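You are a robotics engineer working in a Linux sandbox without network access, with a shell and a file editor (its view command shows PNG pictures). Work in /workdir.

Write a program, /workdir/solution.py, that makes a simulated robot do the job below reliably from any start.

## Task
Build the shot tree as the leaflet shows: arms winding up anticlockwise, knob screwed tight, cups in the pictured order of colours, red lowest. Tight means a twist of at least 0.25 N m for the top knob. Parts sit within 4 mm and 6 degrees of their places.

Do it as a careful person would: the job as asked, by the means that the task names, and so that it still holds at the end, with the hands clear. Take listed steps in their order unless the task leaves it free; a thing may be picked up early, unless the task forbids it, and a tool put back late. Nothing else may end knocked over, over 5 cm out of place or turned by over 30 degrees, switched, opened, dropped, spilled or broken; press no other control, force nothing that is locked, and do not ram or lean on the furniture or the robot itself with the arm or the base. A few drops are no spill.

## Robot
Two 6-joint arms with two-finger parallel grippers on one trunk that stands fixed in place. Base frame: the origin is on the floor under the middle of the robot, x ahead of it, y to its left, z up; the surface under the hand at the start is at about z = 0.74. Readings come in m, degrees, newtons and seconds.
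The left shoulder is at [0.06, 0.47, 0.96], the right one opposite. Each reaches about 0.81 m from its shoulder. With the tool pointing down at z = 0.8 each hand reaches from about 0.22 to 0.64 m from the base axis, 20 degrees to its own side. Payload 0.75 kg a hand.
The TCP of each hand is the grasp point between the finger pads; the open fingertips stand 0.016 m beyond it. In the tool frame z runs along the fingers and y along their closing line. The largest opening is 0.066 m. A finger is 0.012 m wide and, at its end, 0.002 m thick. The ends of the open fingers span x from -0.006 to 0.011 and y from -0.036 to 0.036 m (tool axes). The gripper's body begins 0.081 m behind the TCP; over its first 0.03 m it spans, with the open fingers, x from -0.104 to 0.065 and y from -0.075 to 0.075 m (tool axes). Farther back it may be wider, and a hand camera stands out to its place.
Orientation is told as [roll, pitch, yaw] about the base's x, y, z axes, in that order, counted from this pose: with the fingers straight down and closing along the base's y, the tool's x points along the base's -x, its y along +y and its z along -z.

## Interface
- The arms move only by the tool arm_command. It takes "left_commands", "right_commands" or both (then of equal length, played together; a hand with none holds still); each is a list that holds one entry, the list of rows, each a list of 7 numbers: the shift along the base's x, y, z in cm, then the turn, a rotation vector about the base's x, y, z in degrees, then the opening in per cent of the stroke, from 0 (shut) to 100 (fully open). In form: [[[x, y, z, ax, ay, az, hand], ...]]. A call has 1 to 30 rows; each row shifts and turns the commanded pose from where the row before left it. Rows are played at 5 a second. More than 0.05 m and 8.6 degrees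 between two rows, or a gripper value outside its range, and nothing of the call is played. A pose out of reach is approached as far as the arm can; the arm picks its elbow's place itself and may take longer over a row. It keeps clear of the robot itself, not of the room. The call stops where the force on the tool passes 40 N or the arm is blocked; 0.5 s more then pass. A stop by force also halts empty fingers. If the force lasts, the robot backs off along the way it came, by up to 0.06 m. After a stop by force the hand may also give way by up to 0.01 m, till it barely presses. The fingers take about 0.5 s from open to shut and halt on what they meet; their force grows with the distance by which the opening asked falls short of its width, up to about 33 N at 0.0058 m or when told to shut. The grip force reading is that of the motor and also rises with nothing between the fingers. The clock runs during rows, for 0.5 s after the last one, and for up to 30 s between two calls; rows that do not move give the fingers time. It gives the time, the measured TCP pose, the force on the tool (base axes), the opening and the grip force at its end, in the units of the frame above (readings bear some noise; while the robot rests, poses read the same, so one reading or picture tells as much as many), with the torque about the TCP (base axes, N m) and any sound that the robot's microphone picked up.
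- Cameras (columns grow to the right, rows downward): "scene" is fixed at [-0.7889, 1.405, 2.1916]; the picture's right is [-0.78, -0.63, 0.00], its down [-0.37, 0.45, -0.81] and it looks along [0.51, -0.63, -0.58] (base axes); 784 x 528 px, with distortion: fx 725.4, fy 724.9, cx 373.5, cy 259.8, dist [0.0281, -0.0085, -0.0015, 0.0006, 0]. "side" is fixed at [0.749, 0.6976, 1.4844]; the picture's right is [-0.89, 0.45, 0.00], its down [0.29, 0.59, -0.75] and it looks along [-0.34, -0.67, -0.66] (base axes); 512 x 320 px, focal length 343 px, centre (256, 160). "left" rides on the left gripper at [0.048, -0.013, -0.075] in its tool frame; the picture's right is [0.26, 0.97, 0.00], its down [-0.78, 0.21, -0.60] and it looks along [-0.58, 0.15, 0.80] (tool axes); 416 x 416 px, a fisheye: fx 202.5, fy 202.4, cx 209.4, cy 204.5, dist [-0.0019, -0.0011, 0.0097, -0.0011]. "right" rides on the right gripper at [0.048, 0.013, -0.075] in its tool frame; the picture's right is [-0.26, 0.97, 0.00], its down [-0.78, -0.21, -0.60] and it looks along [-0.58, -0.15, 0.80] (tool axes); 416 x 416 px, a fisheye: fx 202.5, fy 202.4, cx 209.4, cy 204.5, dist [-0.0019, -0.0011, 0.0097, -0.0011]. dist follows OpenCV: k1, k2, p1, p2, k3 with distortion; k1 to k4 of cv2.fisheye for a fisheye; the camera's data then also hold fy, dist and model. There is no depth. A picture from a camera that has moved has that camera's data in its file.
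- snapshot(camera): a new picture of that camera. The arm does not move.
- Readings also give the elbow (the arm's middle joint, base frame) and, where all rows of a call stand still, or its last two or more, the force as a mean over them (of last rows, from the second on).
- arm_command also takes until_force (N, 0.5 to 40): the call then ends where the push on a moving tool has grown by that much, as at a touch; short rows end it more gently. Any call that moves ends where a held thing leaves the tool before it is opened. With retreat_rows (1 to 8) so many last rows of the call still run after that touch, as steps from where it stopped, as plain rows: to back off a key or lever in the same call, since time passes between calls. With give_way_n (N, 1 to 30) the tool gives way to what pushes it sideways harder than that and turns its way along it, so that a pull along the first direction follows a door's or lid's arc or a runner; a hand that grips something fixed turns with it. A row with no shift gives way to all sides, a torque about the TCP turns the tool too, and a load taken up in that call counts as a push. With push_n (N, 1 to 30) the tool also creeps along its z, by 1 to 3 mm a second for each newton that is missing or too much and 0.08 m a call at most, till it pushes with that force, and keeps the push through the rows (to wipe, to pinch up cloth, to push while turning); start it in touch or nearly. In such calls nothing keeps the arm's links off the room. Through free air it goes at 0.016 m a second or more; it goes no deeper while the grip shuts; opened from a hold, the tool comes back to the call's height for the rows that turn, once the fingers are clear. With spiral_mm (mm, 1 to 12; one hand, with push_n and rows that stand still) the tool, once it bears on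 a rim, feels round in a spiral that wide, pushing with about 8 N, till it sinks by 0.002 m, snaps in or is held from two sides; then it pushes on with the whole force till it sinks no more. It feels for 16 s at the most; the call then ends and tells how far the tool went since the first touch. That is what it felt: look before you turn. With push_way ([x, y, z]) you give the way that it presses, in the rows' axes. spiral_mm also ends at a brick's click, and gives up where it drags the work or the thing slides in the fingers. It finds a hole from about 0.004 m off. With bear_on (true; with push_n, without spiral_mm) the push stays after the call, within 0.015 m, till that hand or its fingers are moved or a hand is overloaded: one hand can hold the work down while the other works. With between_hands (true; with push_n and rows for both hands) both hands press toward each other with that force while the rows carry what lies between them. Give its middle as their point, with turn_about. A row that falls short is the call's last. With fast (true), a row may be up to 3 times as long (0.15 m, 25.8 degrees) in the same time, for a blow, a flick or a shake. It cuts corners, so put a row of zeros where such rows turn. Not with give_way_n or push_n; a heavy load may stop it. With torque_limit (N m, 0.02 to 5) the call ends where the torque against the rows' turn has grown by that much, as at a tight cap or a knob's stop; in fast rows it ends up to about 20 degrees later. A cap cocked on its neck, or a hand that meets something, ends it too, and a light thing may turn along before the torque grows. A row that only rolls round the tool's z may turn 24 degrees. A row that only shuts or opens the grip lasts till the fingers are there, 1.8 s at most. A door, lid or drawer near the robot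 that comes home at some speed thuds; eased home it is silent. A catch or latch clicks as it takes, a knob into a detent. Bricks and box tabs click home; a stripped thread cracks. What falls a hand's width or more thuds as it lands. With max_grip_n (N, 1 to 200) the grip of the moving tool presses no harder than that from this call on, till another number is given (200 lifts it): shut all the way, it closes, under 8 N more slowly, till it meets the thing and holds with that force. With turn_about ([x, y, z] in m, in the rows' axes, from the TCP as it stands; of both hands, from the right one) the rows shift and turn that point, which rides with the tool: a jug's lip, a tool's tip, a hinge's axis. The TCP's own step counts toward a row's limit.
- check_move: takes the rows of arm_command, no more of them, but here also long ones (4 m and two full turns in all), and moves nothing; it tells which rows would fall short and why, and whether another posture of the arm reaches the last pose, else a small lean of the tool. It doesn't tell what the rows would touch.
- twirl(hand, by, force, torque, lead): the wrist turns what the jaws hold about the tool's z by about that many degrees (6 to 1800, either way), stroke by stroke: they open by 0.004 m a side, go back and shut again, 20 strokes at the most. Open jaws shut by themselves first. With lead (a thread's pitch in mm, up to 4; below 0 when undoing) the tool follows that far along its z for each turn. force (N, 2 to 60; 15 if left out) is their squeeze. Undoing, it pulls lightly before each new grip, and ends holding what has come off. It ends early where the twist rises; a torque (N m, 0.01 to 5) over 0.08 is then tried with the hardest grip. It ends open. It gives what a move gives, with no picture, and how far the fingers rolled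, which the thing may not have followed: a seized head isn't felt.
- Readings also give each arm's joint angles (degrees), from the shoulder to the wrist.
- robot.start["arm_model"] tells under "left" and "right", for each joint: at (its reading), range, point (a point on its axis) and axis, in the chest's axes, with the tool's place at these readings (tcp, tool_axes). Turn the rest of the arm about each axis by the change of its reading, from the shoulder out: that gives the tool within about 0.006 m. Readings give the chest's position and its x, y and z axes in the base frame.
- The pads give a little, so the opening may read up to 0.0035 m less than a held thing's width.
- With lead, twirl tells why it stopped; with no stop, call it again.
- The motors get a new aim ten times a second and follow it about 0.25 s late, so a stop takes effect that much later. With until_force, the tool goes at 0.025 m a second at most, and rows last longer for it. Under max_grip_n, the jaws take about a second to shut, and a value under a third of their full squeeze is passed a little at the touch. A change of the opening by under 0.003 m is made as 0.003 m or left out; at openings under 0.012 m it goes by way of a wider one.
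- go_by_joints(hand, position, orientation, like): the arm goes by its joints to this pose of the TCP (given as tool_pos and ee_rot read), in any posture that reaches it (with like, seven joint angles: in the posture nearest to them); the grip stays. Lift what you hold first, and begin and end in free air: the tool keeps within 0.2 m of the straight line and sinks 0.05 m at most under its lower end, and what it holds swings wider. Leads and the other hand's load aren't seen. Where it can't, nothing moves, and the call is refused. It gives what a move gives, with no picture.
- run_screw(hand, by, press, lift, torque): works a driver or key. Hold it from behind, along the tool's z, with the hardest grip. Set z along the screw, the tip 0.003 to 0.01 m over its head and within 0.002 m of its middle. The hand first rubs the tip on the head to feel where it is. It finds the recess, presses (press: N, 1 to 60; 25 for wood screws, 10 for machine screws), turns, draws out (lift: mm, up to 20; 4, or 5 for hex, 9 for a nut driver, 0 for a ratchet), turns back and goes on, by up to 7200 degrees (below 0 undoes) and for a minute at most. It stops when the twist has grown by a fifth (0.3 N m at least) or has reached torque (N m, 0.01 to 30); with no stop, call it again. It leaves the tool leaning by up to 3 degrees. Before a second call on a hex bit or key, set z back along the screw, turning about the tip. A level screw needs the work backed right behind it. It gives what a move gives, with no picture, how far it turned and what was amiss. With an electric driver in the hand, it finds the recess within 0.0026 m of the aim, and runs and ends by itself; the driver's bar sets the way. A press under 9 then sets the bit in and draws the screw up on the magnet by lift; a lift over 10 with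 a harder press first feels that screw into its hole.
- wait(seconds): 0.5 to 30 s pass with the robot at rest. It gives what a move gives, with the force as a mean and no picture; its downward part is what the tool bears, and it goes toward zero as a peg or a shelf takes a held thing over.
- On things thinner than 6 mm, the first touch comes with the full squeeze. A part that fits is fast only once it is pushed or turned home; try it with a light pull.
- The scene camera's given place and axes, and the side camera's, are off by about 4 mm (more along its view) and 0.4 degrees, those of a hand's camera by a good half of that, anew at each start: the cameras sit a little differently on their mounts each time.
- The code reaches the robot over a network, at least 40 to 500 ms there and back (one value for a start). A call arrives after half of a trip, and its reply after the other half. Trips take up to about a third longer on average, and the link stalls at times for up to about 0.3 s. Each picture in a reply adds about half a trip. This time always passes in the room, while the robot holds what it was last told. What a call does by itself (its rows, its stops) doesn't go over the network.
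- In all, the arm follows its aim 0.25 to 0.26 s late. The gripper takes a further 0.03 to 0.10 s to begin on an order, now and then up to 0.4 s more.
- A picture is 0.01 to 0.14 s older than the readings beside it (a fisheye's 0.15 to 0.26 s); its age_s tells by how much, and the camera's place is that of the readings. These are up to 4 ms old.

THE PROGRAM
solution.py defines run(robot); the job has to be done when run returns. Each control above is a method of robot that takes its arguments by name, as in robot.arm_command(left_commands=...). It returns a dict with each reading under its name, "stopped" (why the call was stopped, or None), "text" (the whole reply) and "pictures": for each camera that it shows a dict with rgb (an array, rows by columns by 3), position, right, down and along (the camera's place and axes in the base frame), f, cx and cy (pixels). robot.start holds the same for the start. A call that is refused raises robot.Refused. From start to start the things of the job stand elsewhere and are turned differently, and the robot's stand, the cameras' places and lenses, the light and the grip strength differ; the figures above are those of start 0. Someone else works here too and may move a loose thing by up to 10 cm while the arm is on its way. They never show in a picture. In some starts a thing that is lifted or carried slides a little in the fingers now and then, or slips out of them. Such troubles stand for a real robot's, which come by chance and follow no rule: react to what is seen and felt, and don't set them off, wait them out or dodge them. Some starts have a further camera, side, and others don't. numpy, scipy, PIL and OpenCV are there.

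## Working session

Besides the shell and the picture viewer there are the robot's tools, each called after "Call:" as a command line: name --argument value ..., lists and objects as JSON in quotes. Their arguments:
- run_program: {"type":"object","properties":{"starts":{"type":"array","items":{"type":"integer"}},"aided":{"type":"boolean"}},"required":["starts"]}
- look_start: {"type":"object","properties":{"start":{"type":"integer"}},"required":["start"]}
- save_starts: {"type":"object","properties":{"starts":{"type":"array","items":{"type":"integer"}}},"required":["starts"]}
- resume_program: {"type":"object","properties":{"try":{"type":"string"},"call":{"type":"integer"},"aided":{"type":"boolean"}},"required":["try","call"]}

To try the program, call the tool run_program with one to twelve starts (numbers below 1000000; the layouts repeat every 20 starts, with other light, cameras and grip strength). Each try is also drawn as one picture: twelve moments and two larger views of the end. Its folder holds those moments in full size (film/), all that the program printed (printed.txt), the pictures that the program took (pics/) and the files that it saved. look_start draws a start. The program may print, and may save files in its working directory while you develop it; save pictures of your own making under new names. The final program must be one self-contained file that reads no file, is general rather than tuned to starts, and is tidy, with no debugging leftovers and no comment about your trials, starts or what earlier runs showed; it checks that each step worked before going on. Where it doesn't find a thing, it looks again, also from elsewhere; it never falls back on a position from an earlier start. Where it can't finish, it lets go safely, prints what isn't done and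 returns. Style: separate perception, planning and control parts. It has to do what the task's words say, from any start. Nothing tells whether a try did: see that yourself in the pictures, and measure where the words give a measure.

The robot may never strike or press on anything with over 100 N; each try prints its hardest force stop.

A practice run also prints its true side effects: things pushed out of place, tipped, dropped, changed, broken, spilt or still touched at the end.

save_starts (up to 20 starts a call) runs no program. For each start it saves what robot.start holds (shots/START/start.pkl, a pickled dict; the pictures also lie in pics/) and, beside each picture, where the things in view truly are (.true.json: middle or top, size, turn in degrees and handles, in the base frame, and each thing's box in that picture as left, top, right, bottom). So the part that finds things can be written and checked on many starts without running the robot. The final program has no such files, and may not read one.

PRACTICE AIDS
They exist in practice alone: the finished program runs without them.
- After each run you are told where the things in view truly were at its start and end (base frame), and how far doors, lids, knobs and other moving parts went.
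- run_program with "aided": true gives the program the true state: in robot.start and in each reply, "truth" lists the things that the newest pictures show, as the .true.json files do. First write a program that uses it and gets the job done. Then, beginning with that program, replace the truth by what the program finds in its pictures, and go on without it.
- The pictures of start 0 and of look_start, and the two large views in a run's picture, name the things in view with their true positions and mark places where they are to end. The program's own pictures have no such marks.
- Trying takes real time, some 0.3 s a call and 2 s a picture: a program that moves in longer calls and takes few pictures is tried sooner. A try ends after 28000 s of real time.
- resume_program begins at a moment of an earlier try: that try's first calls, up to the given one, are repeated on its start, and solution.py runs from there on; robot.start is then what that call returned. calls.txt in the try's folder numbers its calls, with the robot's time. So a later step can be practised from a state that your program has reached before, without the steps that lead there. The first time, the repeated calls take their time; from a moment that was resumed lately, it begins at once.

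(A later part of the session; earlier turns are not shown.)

```bash
cd /workdir; sed -n 380,701p src/b_perception.py
```

```text
        self.doubt[slot] *= kept
        self.doubt[:, slot] *= kept
        self.doubt[slot, slot] += (1 - kept ** 2) * CALIBRATION_DOUBT[SLACK]

    def tool_change(self, side):
        """How the tool's pose, as a twist in the base frame, depends on the filter's state."""
        J, q = np.zeros((6, len(self.doubt))), self.posture[side]
        tools = forward(side, self.true_joints(side, q) + 1e-6 * np.eye(7, 6))[2]
        D = tools[:6] @ invert(tools[6])
        by_joint = np.c_[D[:, :3, 3], D[:, 2, 1], D[:, 0, 2], D[:, 1, 0]].T / 1e-6
        J[:, self.slot(side, OFFSETS)], J[:, self.slot(side, FLEX)] = by_joint, by_joint * gravity_levers(side, q)
        J[:, self.slot(side, STAND)], J[:, self.slot(side, SLACK)] = np.eye(6), adjoint(tools[6])
        return J

    def body_change(self, body):
        if body.holder is None:
            J = np.zeros((6, len(self.doubt)))
        else:
            J = self.tool_change(body.holder) if body.holder in SIDES else self.body_change(body.holder)
        J[:, body.slot] += adjoint(self.pose(body))
        return J

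    def correct(self, J, fit, noise):
        """Takes in a fit of the twist J @ state, which is itself off by a covariance noise."""
        spill = self.doubt @ J.T
        gain = spill @ np.linalg.inv(np.eye(6) + fit.information @ (J @ spill + noise))
        step = gain @ fit.evidence
        self.doubt -= gain @ fit.information @ spill.T
        self.doubt = (self.doubt + self.doubt.T) / 2
        for side in SIDES:
            self.calibration[side] += step[self.slot(side, 0).start:][:30].reshape(5, 6)
        for body in self.bodies:
            body.local = body.local @ from_twist(step[body.slot])

    def visible_edges(self, view, body):
        """The edges of a part that a view should show, and their share of its outline."""
        camera, T = view.camera, self.pose(body)
        eye = (invert(T) @ camera)[:3, 3]
        distance = np.linalg.norm(eye - body.shape.centre)
        edges = edges_of(body.shape, eye, 3 / view.focal[0])
        points = moved(T, edges.points)
        shown = sample(view.clear, view.project(moved(invert(camera), points))) > 0.99
        shown[shown] = ~self.drums([body]).hide(points[shown], camera[:3, 3], 0.005 * distance)
        return Edges(*(field[shown] for field in edges)), shown[edges.outer].mean()

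    def measure(self, view, body, edges, extra=0.0):
        """Fits a part whose pose is in doubt by an extra covariance; gives the arguments for correct."""
        camera, T = view.camera, self.pose(body)
        J = self.body_change(body) - self.tool_change(view.side)
        J[:, self.slot(view.side, MOUNT)] -= adjoint(camera)
        J = adjoint(invert(T)) @ J
        noise = spread(0.1 + 0.7 * np.linalg.norm(T[:3, 3] - camera[:3, 3]), 0.05 if body.shape is TREE else 0.2)
        doubt = J @ self.doubt @ J.T + noise + extra
        if body.shape is not ARM and edges.outer.all():
            noise[5, 5] = 1.0  # a round outline tells nothing of the turn
        return J, fit_pose(view, invert(camera) @ T, edges, view.likeness(body.colour), doubt), noise

    def observe(self, view):
        """Corrects the map by a view. Gives the parts that are plainly not where the map has them."""
        self.move(view.side, view.q)
        view.camera = self.camera(view.side)
        eye = view.camera[:3, 3]
        missing = []
        for body in sorted(self.bodies, key=lambda b: self.observing_order(b, eye)):
            body.seen = body.missed = False
            if body.astray() or body.hanging or np.linalg.norm(self.pose(body)[:3, 3] - eye) > 0.65:
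                continue
            edges, share = self.visible_edges(view, body)
            if edges.outer.sum() < 12 or share < 0.15:
                continue
            J, fit, noise = self.measure(view, body, edges)
            if (fit.quality < 0.6 or fit.surprise > 30) and share > 0.4:
                extra = self.shove(body)
                retry = self.measure(view, body, edges, extra)[1]
                if retry.quality > 0.6 and (retry.quality > fit.quality + 0.15 or fit.surprise > 30):
                    self.loosen(body, extra)
                    fit = retry
            trace("fit", view, body, edges, share, fit)
            body.seen = fit.quality > 0.45 and fit.surprise < 40
            body.missed = not body.seen
            if body.seen:
                self.correct(J, fit, noise)
                view.camera = self.camera(view.side)
            elif share > 0.5 and self.filled(view, body) < 0.5:
                missing.append(body)
        return missing

    def observing_order(self, body, eye):
        """Parts whose places are sure come first, as they pin down the camera for the others."""
        unsure = np.sqrt(np.trace(self.doubt[body.slot, body.slot][:3, :3]))
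        return 50 * unsure + abs(np.linalg.norm(self.pose(body)[:3, 3] - eye) - 0.25)

    def shove(self, body):
        """Covariance of how a part may have been pushed or may have slid unnoticed."""
        if body.holder in SIDES:
            return spread(4, 6)
        if body.holder is not None:
            return spread(0, (0, 0, 3)) if body.shape is ARM else spread(2, (3, 3, 0))
        return spread((6, 6, 0.1), (0.1, 0.1, 5)) if tilt_of(body.local) < 0.1 else spread(5, 5)

    def filled(self, view, body):
        """How far the picture has a part's colour where the map has the part."""
        camera, points = view.camera, moved(self.pose(body), balls_of(body.shape)[:, :3])
        pixels = view.project(moved(invert(camera), points))
        shown = (sample(view.clear, pixels) > 0.99) & ~self.drums([body]).hide(points, camera[:3, 3], 0.002)
        return sample(view.likeness(body.colour), pixels)[shown].mean() if shown.any() else 1.0


# ======================================================================================================
# Perception: finding the parts
# ======================================================================================================

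GRID_STEP = 0.003
GRID = np.stack(np.meshgrid(*(np.arange(*span, GRID_STEP) for span in WORK_AREA.T), indexing="ij"), 2)
PLAIN_COLOURS = ["red", "green", "teal", "blue", "purple", "pink"]
ON_TABLE = spread((4, 4, 0.1), (0.1, 0.1, 4))
ASKEW_IN_DISH = IN_DISH @ pose(rot(2, np.arange(8) * FACET)) @ pose(rot(1, 42 * DEG), (-0.008, 0, 0.011))


def cup_blob(view, colour):
    """Pixel and rough place of the patch that looks most like the cup of that colour, or None."""
    _, labels, stats, middles = cv2.connectedComponentsWithStats((view.likeness(colour) > 0.5).astype(np.uint8))
    eye = view.read[:3, 3]
    places = on_level(eye, view.rays(middles) @ view.read[:3, :3].T, CUP.centre[2])
    areas = stats[:, 4] * (np.linalg.norm(places - eye, axis=1) / view.focal[0]) ** 2
    shown = np.bincount(labels.ravel(), view.clear.ravel()) / stats[:, 4]
    good = (areas > 0.001) & (areas < 0.006) & (shown > 0.9) & in_work_area(places, 0.08)
    good &= stats[:, 4] > 0.5 * stats[:, 2] * stats[:, 3]
    k = np.argmax(good * stats[:, 4])
    return (middles[k], places[k]) if good.any() else None


def calibrate_roughly(world, views):
    """Finds the joint offsets that make all views agree on where the plainly coloured cups stand."""
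    blobs = [(n, c, *blob) for n, view in enumerate(views) for c, colour in enumerate(PLAIN_COLOURS)
             if (blob := cup_blob(view, colour))]
    guess = np.array([np.median([place[:2] for _, k, _, place in blobs if k == c] or [(0.5, 0)], 0)
                      for c in range(len(PLAIN_COLOURS))])

    def misses(x, tolerance):
        for side, offsets in zip(SIDES, x[:12].reshape(2, 6)):
            world.calibration[side][OFFSETS] = 3 * DEG * offsets
        to_camera = [invert(world.camera(view.side, view.q)) for view in views]
        cups = np.c_[guess + 0.1 * x[12:].reshape(-1, 2), np.full(len(guess), CUP.centre[2])]
        off = np.array([views[n].project(moved(to_camera[n], cups[[c]]))[0] - pixel for n, c, pixel, _ in blobs])
        return np.r_[x, (off / 3 / np.sqrt(1 + (off ** 2).sum(1, keepdims=True) / tolerance ** 2)).ravel()]

    if len(blobs) < 12:
        raise Trouble("too few cups in sight")
    x = np.zeros(12 + guess.size)
    for tolerance in (60, 20, 8):
        result = least_squares(misses, x, args=(tolerance,), xtol=1e-3, ftol=1e-3)
        x = result.x
    trace("rough", len(blobs), np.percentile(np.abs(3 * misses(x, 1000)[len(x):]), (50, 90, 100)))
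    misses(x, 8)
    for view in views:
        view.camera = world.camera(view.side, view.q)
    slots = np.r_[tuple(world.slot(side, OFFSETS) for side in SIDES)]
    world.doubt[np.ix_(slots, slots)] = 2 * (3 * DEG) ** 2 * np.linalg.inv(result.jac.T @ result.jac)[:12, :12]


def overhead(world, views, colour, height):
    """A map of how much a level shows a colour in the views, leaving out what known parts cover."""
    points = np.dstack([GRID, np.full(GRID.shape[:2], height)])
    total, weight = np.zeros((2,) + GRID.shape[:2], np.float32)
    for view in views:
        camera = view.camera
        free = view.clear.copy()
        for body in world.bodies:
            if not body.astray():
                for piece in itertools.chain(*body.shape.layers):
                    view.paint(free, moved(invert(camera) @ world.pose(body), piece), 0)
        pixels = view.project(moved(invert(camera), points))
        steep = ramp(unit(camera[:3, 3] - points)[..., 2], 0.3, 0.8)
        seen = steep * sample(cv2.erode(free, np.ones((3, 3), np.uint8)), pixels)
        total += seen * sample(view.likeness(colour), pixels)
        weight += seen
    return total / (weight + 0.03 * len(views))


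def stencil(shape, T):
    """A filter that answers to the part's outline from above in a pose T."""
    half = int((np.abs(moved(T, np.vstack(shape.layers[0]))[:, :2]).max() + 0.016) / GRID_STEP)
    inside = np.zeros((2 * half + 1,) * 2, np.uint8)
    for piece, value in [(piece, 1) for piece in shape.layers[0]] + [(mouth, 0) for mouth in shape.hole]:
        cells = 16 * (moved(T, piece)[:, 1::-1] / GRID_STEP + half)
        cv2.fillConvexPoly(inside, cv2.convexHull(cells.astype(np.int32)), value, shift=4)
    gap = cv2.distanceTransform(1 - inside, cv2.DIST_L2, 3)
    around = (gap > 1.5) & (gap < 5)
    return (inside / inside.sum() - around / around.sum()).astype(np.float32)


def likely_poses(world, views, body, rest, count=1, near=None):
    """The best few (score, pose) for a part that lies on the table as it does in the pose rest."""
    shape = body.shape
    centre = moved(rest, shape.centre[None])[0]
    evidence = overhead(world, views, body.colour, centre[2])
    is_round = shape is not ARM and abs(rest[2, 2]) > 0.99
    turned = pose(rot(2, np.arange(1 if is_round else 60) * 6 * DEG)) @ flat_pose(*-centre[:2]) @ rest
    scores = np.array([cv2.filter2D(evidence, -1, stencil(shape, T), borderType=cv2.BORDER_REPLICATE) for T in turned])
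    best, which = scores.max(0), scores.argmax(0)
    if near is not None:
        best -= 0.3 * ramp(np.linalg.norm(GRID - near[:2], axis=2), 0.12, 0.4)
    found = []
    for _ in range(count):
        cell = np.unravel_index(best.argmax(), best.shape)
        found.append((best[cell], flat_pose(*GRID[cell]) @ turned[which[cell]]))
        best[np.linalg.norm(GRID - GRID[cell], axis=2) < 0.045] = -1
    return found


def post_yaw(views, tree):
    """The tree's turn, up to a facet, at which the post's creases lie on the sharpest edges; None if unclear."""
    yaws = yaw_of(tree.local) + np.arange(-22.5, 22.5, 1.0) * DEG
    scores = np.zeros(len(yaws))
    for view in views:
        for k, yaw in enumerate(yaws):
            T = invert(view.camera) @ flat_pose(*tree.local[:2, 3], yaw)
            edges = edges_of(TREE, invert(T)[:3, 3], 1 / view.focal[0])
            if not edges.outer.all():
                pixels, normals, _ = project_edges(view, T, edges)
                products = np.c_[normals[:, 0] ** 2, normals.prod(1), normals[:, 1] ** 2]
                slope = np.sqrt(np.maximum((sample(view.slopes, pixels) * products).sum(1), 0))
                weight = sample(view.clear, pixels) * (edges.points[:, 2] > 0.14)
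                scores[k] += (weight * np.minimum(slope, 0.05)).sum() / (weight.sum() + 100)
    trace("yaw", scores)
    return yaws[scores.argmax()] if scores.max() - np.median(scores) > 0.007 * np.sqrt(len(views)) else None


def find_parts(world, views):
    """Puts the tree, the cups, the arms and the knob on the map; those it does not find count as lost."""
    for shape, colour, count in ([(TREE, "dark", 1)] + [(CUP, colour, 1) for colour in PLAIN_COLOURS]
                                 + [(ARM, "gold", 8), (CUP, "orange", 1), (CUP, "yellow", 1), (KNOB, "dark", 1)]):
        bodies = [world.add(shape, colour) for _ in range(count)]
        for body in bodies:
            body.lost = True
        for body, (score, T) in zip(bodies, likely_poses(world, views, bodies[0], np.eye(4), count)):
            trace("found", body.name, score, T)
            if score > 0.25:
                world.put(body, T, ON_TABLE)


def find_tree(world, views):
    """Looks for the tree after it was moved; its arms tell how it is turned. Tells whether it is found."""
    tree = world.bodies[0]
    score, T = likely_poses(world, views, tree, np.eye(4), 1, tree.local[:3, 3])[0]
    turns = np.arange(-180, 180, 2) * DEG
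    poses = T @ pose(rot(2, yaw_of(tree.local) + turns))
    match = -0.1 * np.abs(turns)
    for (_, arm), view in itertools.product(world.placed([b for b in world.bodies if b.holder is not tree]), views):
        points = moved(invert(view.camera) @ poses @ invert(tree.local) @ arm, balls_of(ARM)[:, :3])
        match += sample(view.likeness("gold"), view.project(points)).mean(1)
    trace("tree again", score, T[:2, 3] * 1000, turns[match.argmax()] / DEG, match.max(), np.median(match))
    if score > 0.2:
        world.put(tree, poses[match.argmax()], ON_TABLE)
    return not tree.lost


def resting(shape, R):
    """The pose in which a part with that orientation touches the table."""
    return pose(R, -(np.vstack(shape.layers[0]) @ R[2]).min() * UP)


def resting_poses(shape):
    """The ways in which a part can lie on the table, upright first."""
    turns = {"arm": [rot(1, 184 * DEG), rot(0, 90 * DEG) @ rot(2, 3 * DEG), rot(0, -90 * DEG) @ rot(2, -3 * DEG)],
             "cup": [rot(1, 84.4 * DEG), rot(1, np.pi)], "knob": [rot(1, 110 * DEG), rot(1, np.pi)]}
    return [resting(shape, R) for R in [np.eye(3)] + turns[shape.name]]


def refit(world, views, body, T, doubt, holder=None):
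    """Tries a pose for a part on some views. Gives the mean quality of the fits and the fitted pose."""
    qualities, body.holder, body.local = [], holder, T
    for view in views:
        edges, share = world.visible_edges(view, body)
        if share > 0.25 and edges.outer.sum() >= 12:
            fit = fit_pose(view, invert(view.camera) @ world.pose(body), edges, view.likeness(body.colour), doubt)
            qualities.append(fit.quality * (fit.surprise < 40))
            body.local = body.local @ from_twist(fit.twist)
            doubt = np.linalg.inv(np.linalg.inv(doubt) + fit.information) + spread(1, 1)
    return np.mean(qualities or 0), body.local


def find_in_hand(world, view, body):
    """Looks for a held part that has swung round between the fingertips."""
    local = body.local
    fits = [refit(world, [view], body, T @ local, spread(4, 7), view.side) for T in swung(np.arange(-96, 97, 12) * DEG)]
    quality, T = max(fits, key=lambda fit: fit[0])
    trace("in hand", [round(float(fit[0]), 2) for fit in fits])
    body.local, body.seen = local, quality > 0.6
    if body.seen:
        world.put(body, T, spread(2, 2), view.side)


def find_again(world, views, body):
    """Looks for a lost part in some views, in any way that it can lie. Tells whether it is found."""
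    holder, local, last, tries = body.holder, body.local, world.pose(body), []
    quality, T = refit(world, views, body, local, world.shove(body) + spread(1, 1), holder)
    if quality <= 0.75 and body.shape is CUP and holder is not None:
        fits = [refit(world, views, body, T, spread(3, 7), holder) for T in ASKEW_IN_DISH]
        quality, T = refit(world, views, body, max(fits, key=lambda fit: fit[0])[1], spread(3, 4), holder)
    trace("in place", quality, T[:3, 3] * 1000, tilt_of(T) / DEG)
    if quality > 0.75:
        world.put(body, T, world.shove(body) + spread(0.3, 0.3), holder)
        return True
    for k, rest in enumerate(resting_poses(body.shape)):
        for score, T in likely_poses(world, views, body, rest, 2, last[:3, 3]):
            if score > 0.2:
                level = adjoint(pose(T[:3, :3].T))
                doubt = level @ spread((7, 7, 1), (1.5, 1.5, 9)) @ level.T
                quality, T = refit(world, views, body, T, doubt)
                tries.append((quality + 0.3 * score + 0.1 * (k == 0), quality, k, T))
    _, quality, k, T = max(tries, key=lambda t: t[0], default=(0, 0, 0, None))
    trace("again", body.name, [(t[:3], t[3][:3, 3]) for t in tries])
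    if quality < 0.65:
        body.holder, body.local = holder, local
        return False
    if k == 0 and T[2, 3] < 0.003 and tilt_of(T) < 3 * DEG:
        world.put(body, flat_pose(*T[:2, 3], yaw_of(T)), ON_TABLE)
    else:
        world.put(body, T, spread(3, 4))
    return True
```

```bash
cd /workdir; python3 build.py; cp final.py solution.py; cp -r src old/src_033; wc -l solution.py; cat build.py; cat dev_fault.py; cat st.py; cat sub.py
```

```text
once only: []
undefined side top
undefined sign top
undefined x top
undefined y top
undefined z top
undefined piece top
undefined c top
undefined a top
undefined b top
undefined azimuth top
lines 2162 long: []
2162 solution.py
"concatenates src into one file without the trace calls, and lists unused names"
import ast,glob,re,sys
src=''.join(open(f).read() for f in sorted(glob.glob('/workdir/src/?_*.py')))
drop=set()
for n in ast.walk(ast.parse(src)):
    if isinstance(n,ast.Expr) and isinstance(n.value,ast.Call) and getattr(n.value.func,'id',None)=='trace': drop|=set(range(n.lineno,n.end_lineno+1))
out=''.join(l for i,l in enumerate(src.splitlines(True),1) if i not in drop).rstrip()+'\n'
tree=ast.parse(out); open('/workdir/final.py','w').write(out)
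words=re.findall(r'[A-Za-z_]\w*',re.sub(r'""".*?"""|#[^\n]*','',out,flags=re.S))
print('once only:',sorted({n for x in ast.walk(tree) for n in ([x.id] if isinstance(x,ast.Name) and isinstance(x.ctx,ast.Store) else [x.name] if isinstance(x,(ast.FunctionDef,ast.ClassDef)) else [x.attr] if isinstance(x,ast.Attribute) and isinstance(x.ctx,ast.Store) else [a.asname or a.name for a in x.names] if isinstance(x,(ast.Import,ast.ImportFrom)) else []) if words.count(n)==1}))
for f in ast.walk(tree):
    if isinstance(f,ast.FunctionDef):
        st={x.id for x in ast.walk(f) if isinstance(x,ast.Name) and isinstance(x.ctx,ast.Store)}|{a.arg for a in f.args.args}; ld={x.id for x in ast.walk(f) if isinstance(x,ast.Name) and isinstance(x.ctx,ast.Load)}
        if st-ld-{'_','self'}: print('unused in',f.name,st-ld-{'_','self'})
import builtins,symtable
g={};exec(compile(out,'final','exec'),g)
def walk(t):
    for s in t.get_symbols():
        if s.is_global() and s.is_referenced() and s.get_name() not in g and not hasattr(builtins,s.get_name()): print('undefined',s.get_name(),t.get_name())
    for c in t.get_children(): walk(c)
walk(symtable.symtable(out,'final','exec'))
print('lines',out.count('\n'),'long:',[i for i,l in enumerate(out.splitlines(),1) if len(l)>120])
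import os; os.environ['OMP_NUM_THREADS']=os.environ['OPENBLAS_NUM_THREADS']='1'
import sys; sys.path.insert(0,'/workdir')
import harness, devlog, cv2, numpy as np
cv2.setNumThreads(1)
P=harness.load()
def inject(job,robot):
    "practice only: the wrapper itself lets parts fall and spoils the map, to exercise the recovery"
    rng=np.random.default_rng(int(abs(robot.start['left_tool_pos'][0]*1e4+robot.start['right_tool_pos'][1]*1e7)))
    H=job.hands; W=job.world
    drops={'arm':{int(rng.integers(0,8))},'knob':{0} if rng.random()<0.5 else set(),'cup':set(rng.choice(8,2,replace=False).tolist())}
    spoil=int(rng.integers(1,18)) if rng.random()<0.45 else -1
    print('FAULTS',drops,spoil); count={'arm':0,'knob':0,'cup':0}; total=[0]
    carry=H.carry_to_tree
    def my(body,side,T):
        k=count[body.shape.name]; count[body.shape.name]+=1; total[0]+=1
        if total[0]==spoil:
            a=rng.uniform(0,6.28); job.tree.local=P.flat_pose(0.04*np.cos(a),0.04*np.sin(a))@job.tree.local@P.flat_pose(0,0,rng.choice([-1,1])*0.2); print('FAULT tree')
        if k in drops[body.shape.name]:
            limb=H.limbs[side]; q=W.readings(side,H.tool_for(body,T))
            way=np.vstack([limb.q,H.planner.room(side,[body]).route(limb.q,q,limb.width,H.load(side))])
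            u=rng.uniform(0,0.9)*(len(way)-1); i=int(u)
            limb.travel(np.vstack([way[1:i+1],way[i]+(u-i)*(way[i+1]-way[i])])); W.move(side,limb.q)
            print('FAULT drop',body.name,W.pose(body)[:3,3]*1000,P.tilt_of(W.pose(body))/P.DEG)
            limb.grip(0.066); limb.grip(0); H.arrived(side)
        return carry(body,side,T)
    H.carry_to_tree=my
def job(robot):
    def start(kind,*a):
        if kind=='job': devlog.attach(P,a[0],robot); inject(a[0],robot)
    P.trace=start
    P.run(robot)
def run(robot): harness.main(robot,job)
"plain copies of a job's state"
import numpy as np,copy,harness
def dump(P,job):
    W=job.world; B=W.bodies; ix=lambda b:B.index(b) if isinstance(b,P.Body) else b
    return copy.deepcopy(dict(mounts=W.mounts,calibration=W.calibration,posture=W.posture,doubt=W.doubt,
      bodies=[(b.shape.name,b.colour,ix(b.holder),b.local,b.lost,b.hanging) for b in B],stack=[ix(b) for b in job.stack],tight=job.tight,
      extent=job.planner.extent.__dict__,active=job.hands.active,limbs={s:(l.command,l.opening,l.q,l.width) for s,l in job.hands.limbs.items()}))
def world(P,S,W=None):
    S=copy.deepcopy(S); W=W or P.Map(S['mounts']); W.mounts,W.calibration,W.posture,W.doubt=S['mounts'],S['calibration'],S['posture'],S['doubt']; W.bodies[:]=[]
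    for n,c,*_ in S['bodies']: W.add(getattr(P,n.upper()),c)
    for b,(_,_,h,l,lost,hang) in zip(W.bodies,S['bodies']): b.holder=W.bodies[h] if isinstance(h,int) else h; b.local,b.lost,b.hanging=l,lost,hang
    return W
def restore(P,job,S):
    W=world(P,S,job.world); job.tree,job.knob=W.bodies[0],W.bodies[-1]; job.arms=[b for b in W.bodies if b.shape is P.ARM]
    job.cups=sorted((b for b in W.bodies if b.shape is P.CUP),key=lambda b:P.COLOUR_ORDER.index(b.colour))
    job.stack=[W.bodies[i] for i in S['stack']]; job.tight=S['tight']; job.planner.extent.__dict__.update(copy.deepcopy(S['extent'])); job.hands.active=S['active']
    for s,l in job.hands.limbs.items(): l.command,l.opening,l.q,l.width=S['limbs'][s]
    job.survey=lambda:None
def view(P,W,v):
    side,pic,q,opening,camera=v; V=P.View(side,harness.fat(dict(pictures={side:pic}))['pictures'][side],W.mounts[side],q,opening); V.camera=camera; return V
A,B,C,Dd,E,F=['/workdir/src/'+n+'.py' for n in ('a_geometry','b_perception','c_planning','d_control','e_handling','f_job')]
def sub(f,a,b):
    s=open(f).read(); assert s.count(a)==1,(f,a,s.count(a)); open(f,'w').write(s.replace(a,b))
def cut(f,a,b,new):
    "replace from the start of a up to (not including) b"
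    s=open(f).read(); assert s.count(a)==1,(f,a,s.count(a)); i=s.index(a); j=s.index(b,i+1) if b else len(s); open(f,'w').write(s[:i]+new+s[j:])
```

Call:
run_program --starts '[604,607,609]'

```text
start 604: the program ran to its end; ended at 1430 s after 780 calls; force stops 0; side effects: none; picture: runs/033_start604/film.png
truly, at the start (base frame, m): tree arm middle [0.278, 0.239, 0.75], turned -96.0 degrees; red shot cup middle [0.297, -0.514, 0.768], turned -164.0 degrees; tree arm middle [0.265, -0.369, 0.75], turned -92.0 degrees; orange shot cup middle [0.595, 0.28, 0.768], turned 106.0 degrees; tree arm middle [0.265, -0.032, 0.75], turned 125.0 degrees; yellow shot cup middle [0.596, -0.437, 0.768], turned 35.0 degrees; tree arm middle [0.335, -0.242, 0.75], turned -88.0 degrees; green shot cup middle [0.377, 0.272, 0.768], turned 137.0 degrees; tree arm middle [0.382, 0.122, 0.75], turned -106.0 degrees; teal shot cup middle [0.557, -0.326, 0.768], turned -97.0 degrees; tree arm middle [0.453, -0.35, 0.75], turned -123.0 degrees; blue shot cup middle [0.677, 0.13, 0.768], turned -40.0 degrees; tree arm middle [0.498, 0.118, 0.75], turned -97.0 degrees; purple shot cup middle [0.572, -0.525, 0.768], turned 39.0 degrees; tree arm middle [0.404, -0.539, 0.75], turned -96.0 degrees; pink shot cup middle [0.346, 0.379, 0.768], turned 132.0 degrees
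truly, at the end (base frame, m): tree arm middle [0.452, -0.024, 0.931], turned 43.0 degrees; red shot cup middle [0.417, 0.037, 0.808], turned 122.0 degrees; tree arm middle [0.364, -0.06, 0.826], turned 179.0 degrees; orange shot cup middle [0.346, 0.009, 0.827], turned -14.0 degrees; tree arm middle [0.379, -0.096, 0.847], turned -135.0 degrees; yellow shot cup middle [0.317, -0.06, 0.848], turned -25.0 degrees; tree arm middle [0.379, -0.023, 0.805], turned 134.0 degrees; green shot cup middle [0.346, -0.129, 0.869], turned 60.0 degrees; tree arm middle [0.416, -0.009, 0.784], turned 89.0 degrees; teal shot cup middle [0.415, -0.158, 0.89], turned -145.0 degrees; tree arm middle [0.467, -0.061, 0.91], turned -2.0 degrees; blue shot cup middle [0.483, -0.131, 0.911], turned 124.0 degrees; tree arm middle [0.415, -0.112, 0.868], turned -91.0 degrees; purple shot cup middle [0.513, -0.063, 0.932], turned 40.0 degrees; tree arm middle [0.451, -0.097, 0.889], turned -46.0 degrees; pink shot cup middle [0.486, 0.006, 0.953], turned 27.0 degrees
Setback: missed the arm
The shot tree is built.

start 607: the program ran to its end; ended at 1535 s after 733 calls; force stops 0; side effects: none; picture: runs/033_start607/film.png
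truly, at the start (base frame, m): tree arm middle [0.334, 0.055, 0.75], turned -87.0 degrees; red shot cup middle [0.474, -0.42, 0.768], turned -105.0 degrees; tree arm middle [0.315, -0.308, 0.75], turned -104.0 degrees; orange shot cup middle [0.638, 0.216, 0.768], turned -128.0 degrees; tree arm middle [0.507, 0.338, 0.75], turned 85.0 degrees; yellow shot cup middle [0.541, -0.515, 0.768], turned 73.0 degrees; tree arm middle [0.403, -0.301, 0.75], turned 89.0 degrees; green shot cup middle [0.683, 0.326, 0.768], turned -113.0 degrees; tree arm middle [0.481, 0.166, 0.75], turned 102.0 degrees; teal shot cup middle [0.306, -0.449, 0.768], turned -9.0 degrees; tree arm middle [0.676, -0.105, 0.75], turned 4.0 degrees; blue shot cup middle [0.642, 0.133, 0.768], turned 124.0 degrees; tree arm middle [0.546, 0.025, 0.75], turned 169.0 degrees; purple shot cup middle [0.387, -0.52, 0.768], turned -5.0 degrees; tree arm middle [0.51, -0.294, 0.75], turned -112.0 degrees; pink shot cup middle [0.383, 0.363, 0.768], turned -16.0 degrees
truly, at the end (base frame, m): tree arm middle [0.429, -0.147, 0.826], turned -135.0 degrees; red shot cup middle [0.397, -0.041, 0.806], turned 150.0 degrees; tree arm middle [0.465, -0.162, 0.847], turned -90.0 degrees; orange shot cup middle [0.368, -0.112, 0.827], turned 157.0 degrees; tree arm middle [0.517, -0.112, 0.889], turned -2.0 degrees; yellow shot cup middle [0.397, -0.181, 0.848], turned 13.0 degrees; tree arm middle [0.414, -0.111, 0.805], turned -180.0 degrees; green shot cup middle [0.466, -0.208, 0.869], turned -99.0 degrees; tree arm middle [0.503, -0.076, 0.91], turned 43.0 degrees; teal shot cup middle [0.535, -0.181, 0.89], turned -41.0 degrees; tree arm middle [0.502, -0.148, 0.868], turned -46.0 degrees; blue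 shot cup middle [0.565, -0.113, 0.911], turned -103.0 degrees; tree arm middle [0.467, -0.059, 0.931], turned 88.0 degrees; purple shot cup middle [0.538, -0.045, 0.932], turned 157.0 degrees; tree arm middle [0.429, -0.074, 0.784], turned 135.0 degrees; pink shot cup middle [0.47, -0.013, 0.953], turned -94.0 degrees
The shot tree is built.

start 609: the program ran to its end; ended at 1529 s after 746 calls; force stops 0; side effects: none; picture: runs/033_start609/film.png
truly, at the start (base frame, m): tree arm middle [0.26, -0.119, 0.75], turned -114.0 degrees; red shot cup middle [0.392, -0.547, 0.768], turned -44.0 degrees; tree arm middle [0.272, -0.334, 0.75], turned -96.0 degrees; orange shot cup middle [0.501, 0.293, 0.768], turned -30.0 degrees; tree arm middle [0.316, 0.112, 0.75], turned 145.0 degrees; yellow shot cup middle [0.604, -0.428, 0.768], turned 47.0 degrees; tree arm middle [0.356, -0.23, 0.75], turned -93.0 degrees; green shot cup middle [0.311, 0.246, 0.768], turned -142.0 degrees; tree arm middle [0.428, 0.382, 0.75], turned -168.0 degrees; teal shot cup middle [0.499, -0.419, 0.768], turned -177.0 degrees; tree arm middle [0.547, -0.211, 0.75], turned 103.0 degrees; blue shot cup middle [0.554, 0.183, 0.768], turned 88.0 degrees; tree arm middle [0.662, 0.11, 0.75], turned -106.0 degrees; purple shot cup middle [0.431, -0.198, 0.768], turned -81.0 degrees; tree arm middle [0.612, -0.036, 0.75], turned -169.0 degrees; pink shot cup middle [0.296, 0.385, 0.768], turned -91.0 degrees
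truly, at the end (base frame, m): tree arm middle [0.38, -0.023, 0.805], turned 134.0 degrees; red shot cup middle [0.414, 0.038, 0.806], turned 106.0 degrees; tree arm middle [0.379, -0.096, 0.847], turned -135.0 degrees; orange shot cup middle [0.348, 0.01, 0.827], turned -167.0 degrees; tree arm middle [0.467, -0.062, 0.91], turned -3.0 degrees; yellow shot cup middle [0.317, -0.06, 0.848], turned -44.0 degrees; tree arm middle [0.415, -0.009, 0.784], turned 90.0 degrees; green shot cup middle [0.347, -0.13, 0.869], turned 157.0 degrees; tree arm middle [0.414, -0.112, 0.868], turned -91.0 degrees; teal shot cup middle [0.415, -0.158, 0.89], turned 122.0 degrees; tree arm middle [0.364, -0.06, 0.826], turned 180.0 degrees; blue shot cup middle [0.482, -0.133, 0.911], turned 161.0 degrees; tree arm middle [0.453, -0.025, 0.931], turned 43.0 degrees; purple shot cup middle [0.513, -0.065, 0.932], turned -143.0 degrees; tree arm middle [0.45, -0.098, 0.889], turned -47.0 degrees; pink shot cup middle [0.488, 0.006, 0.953], turned 137.0 degrees
The shot tree is built.
```

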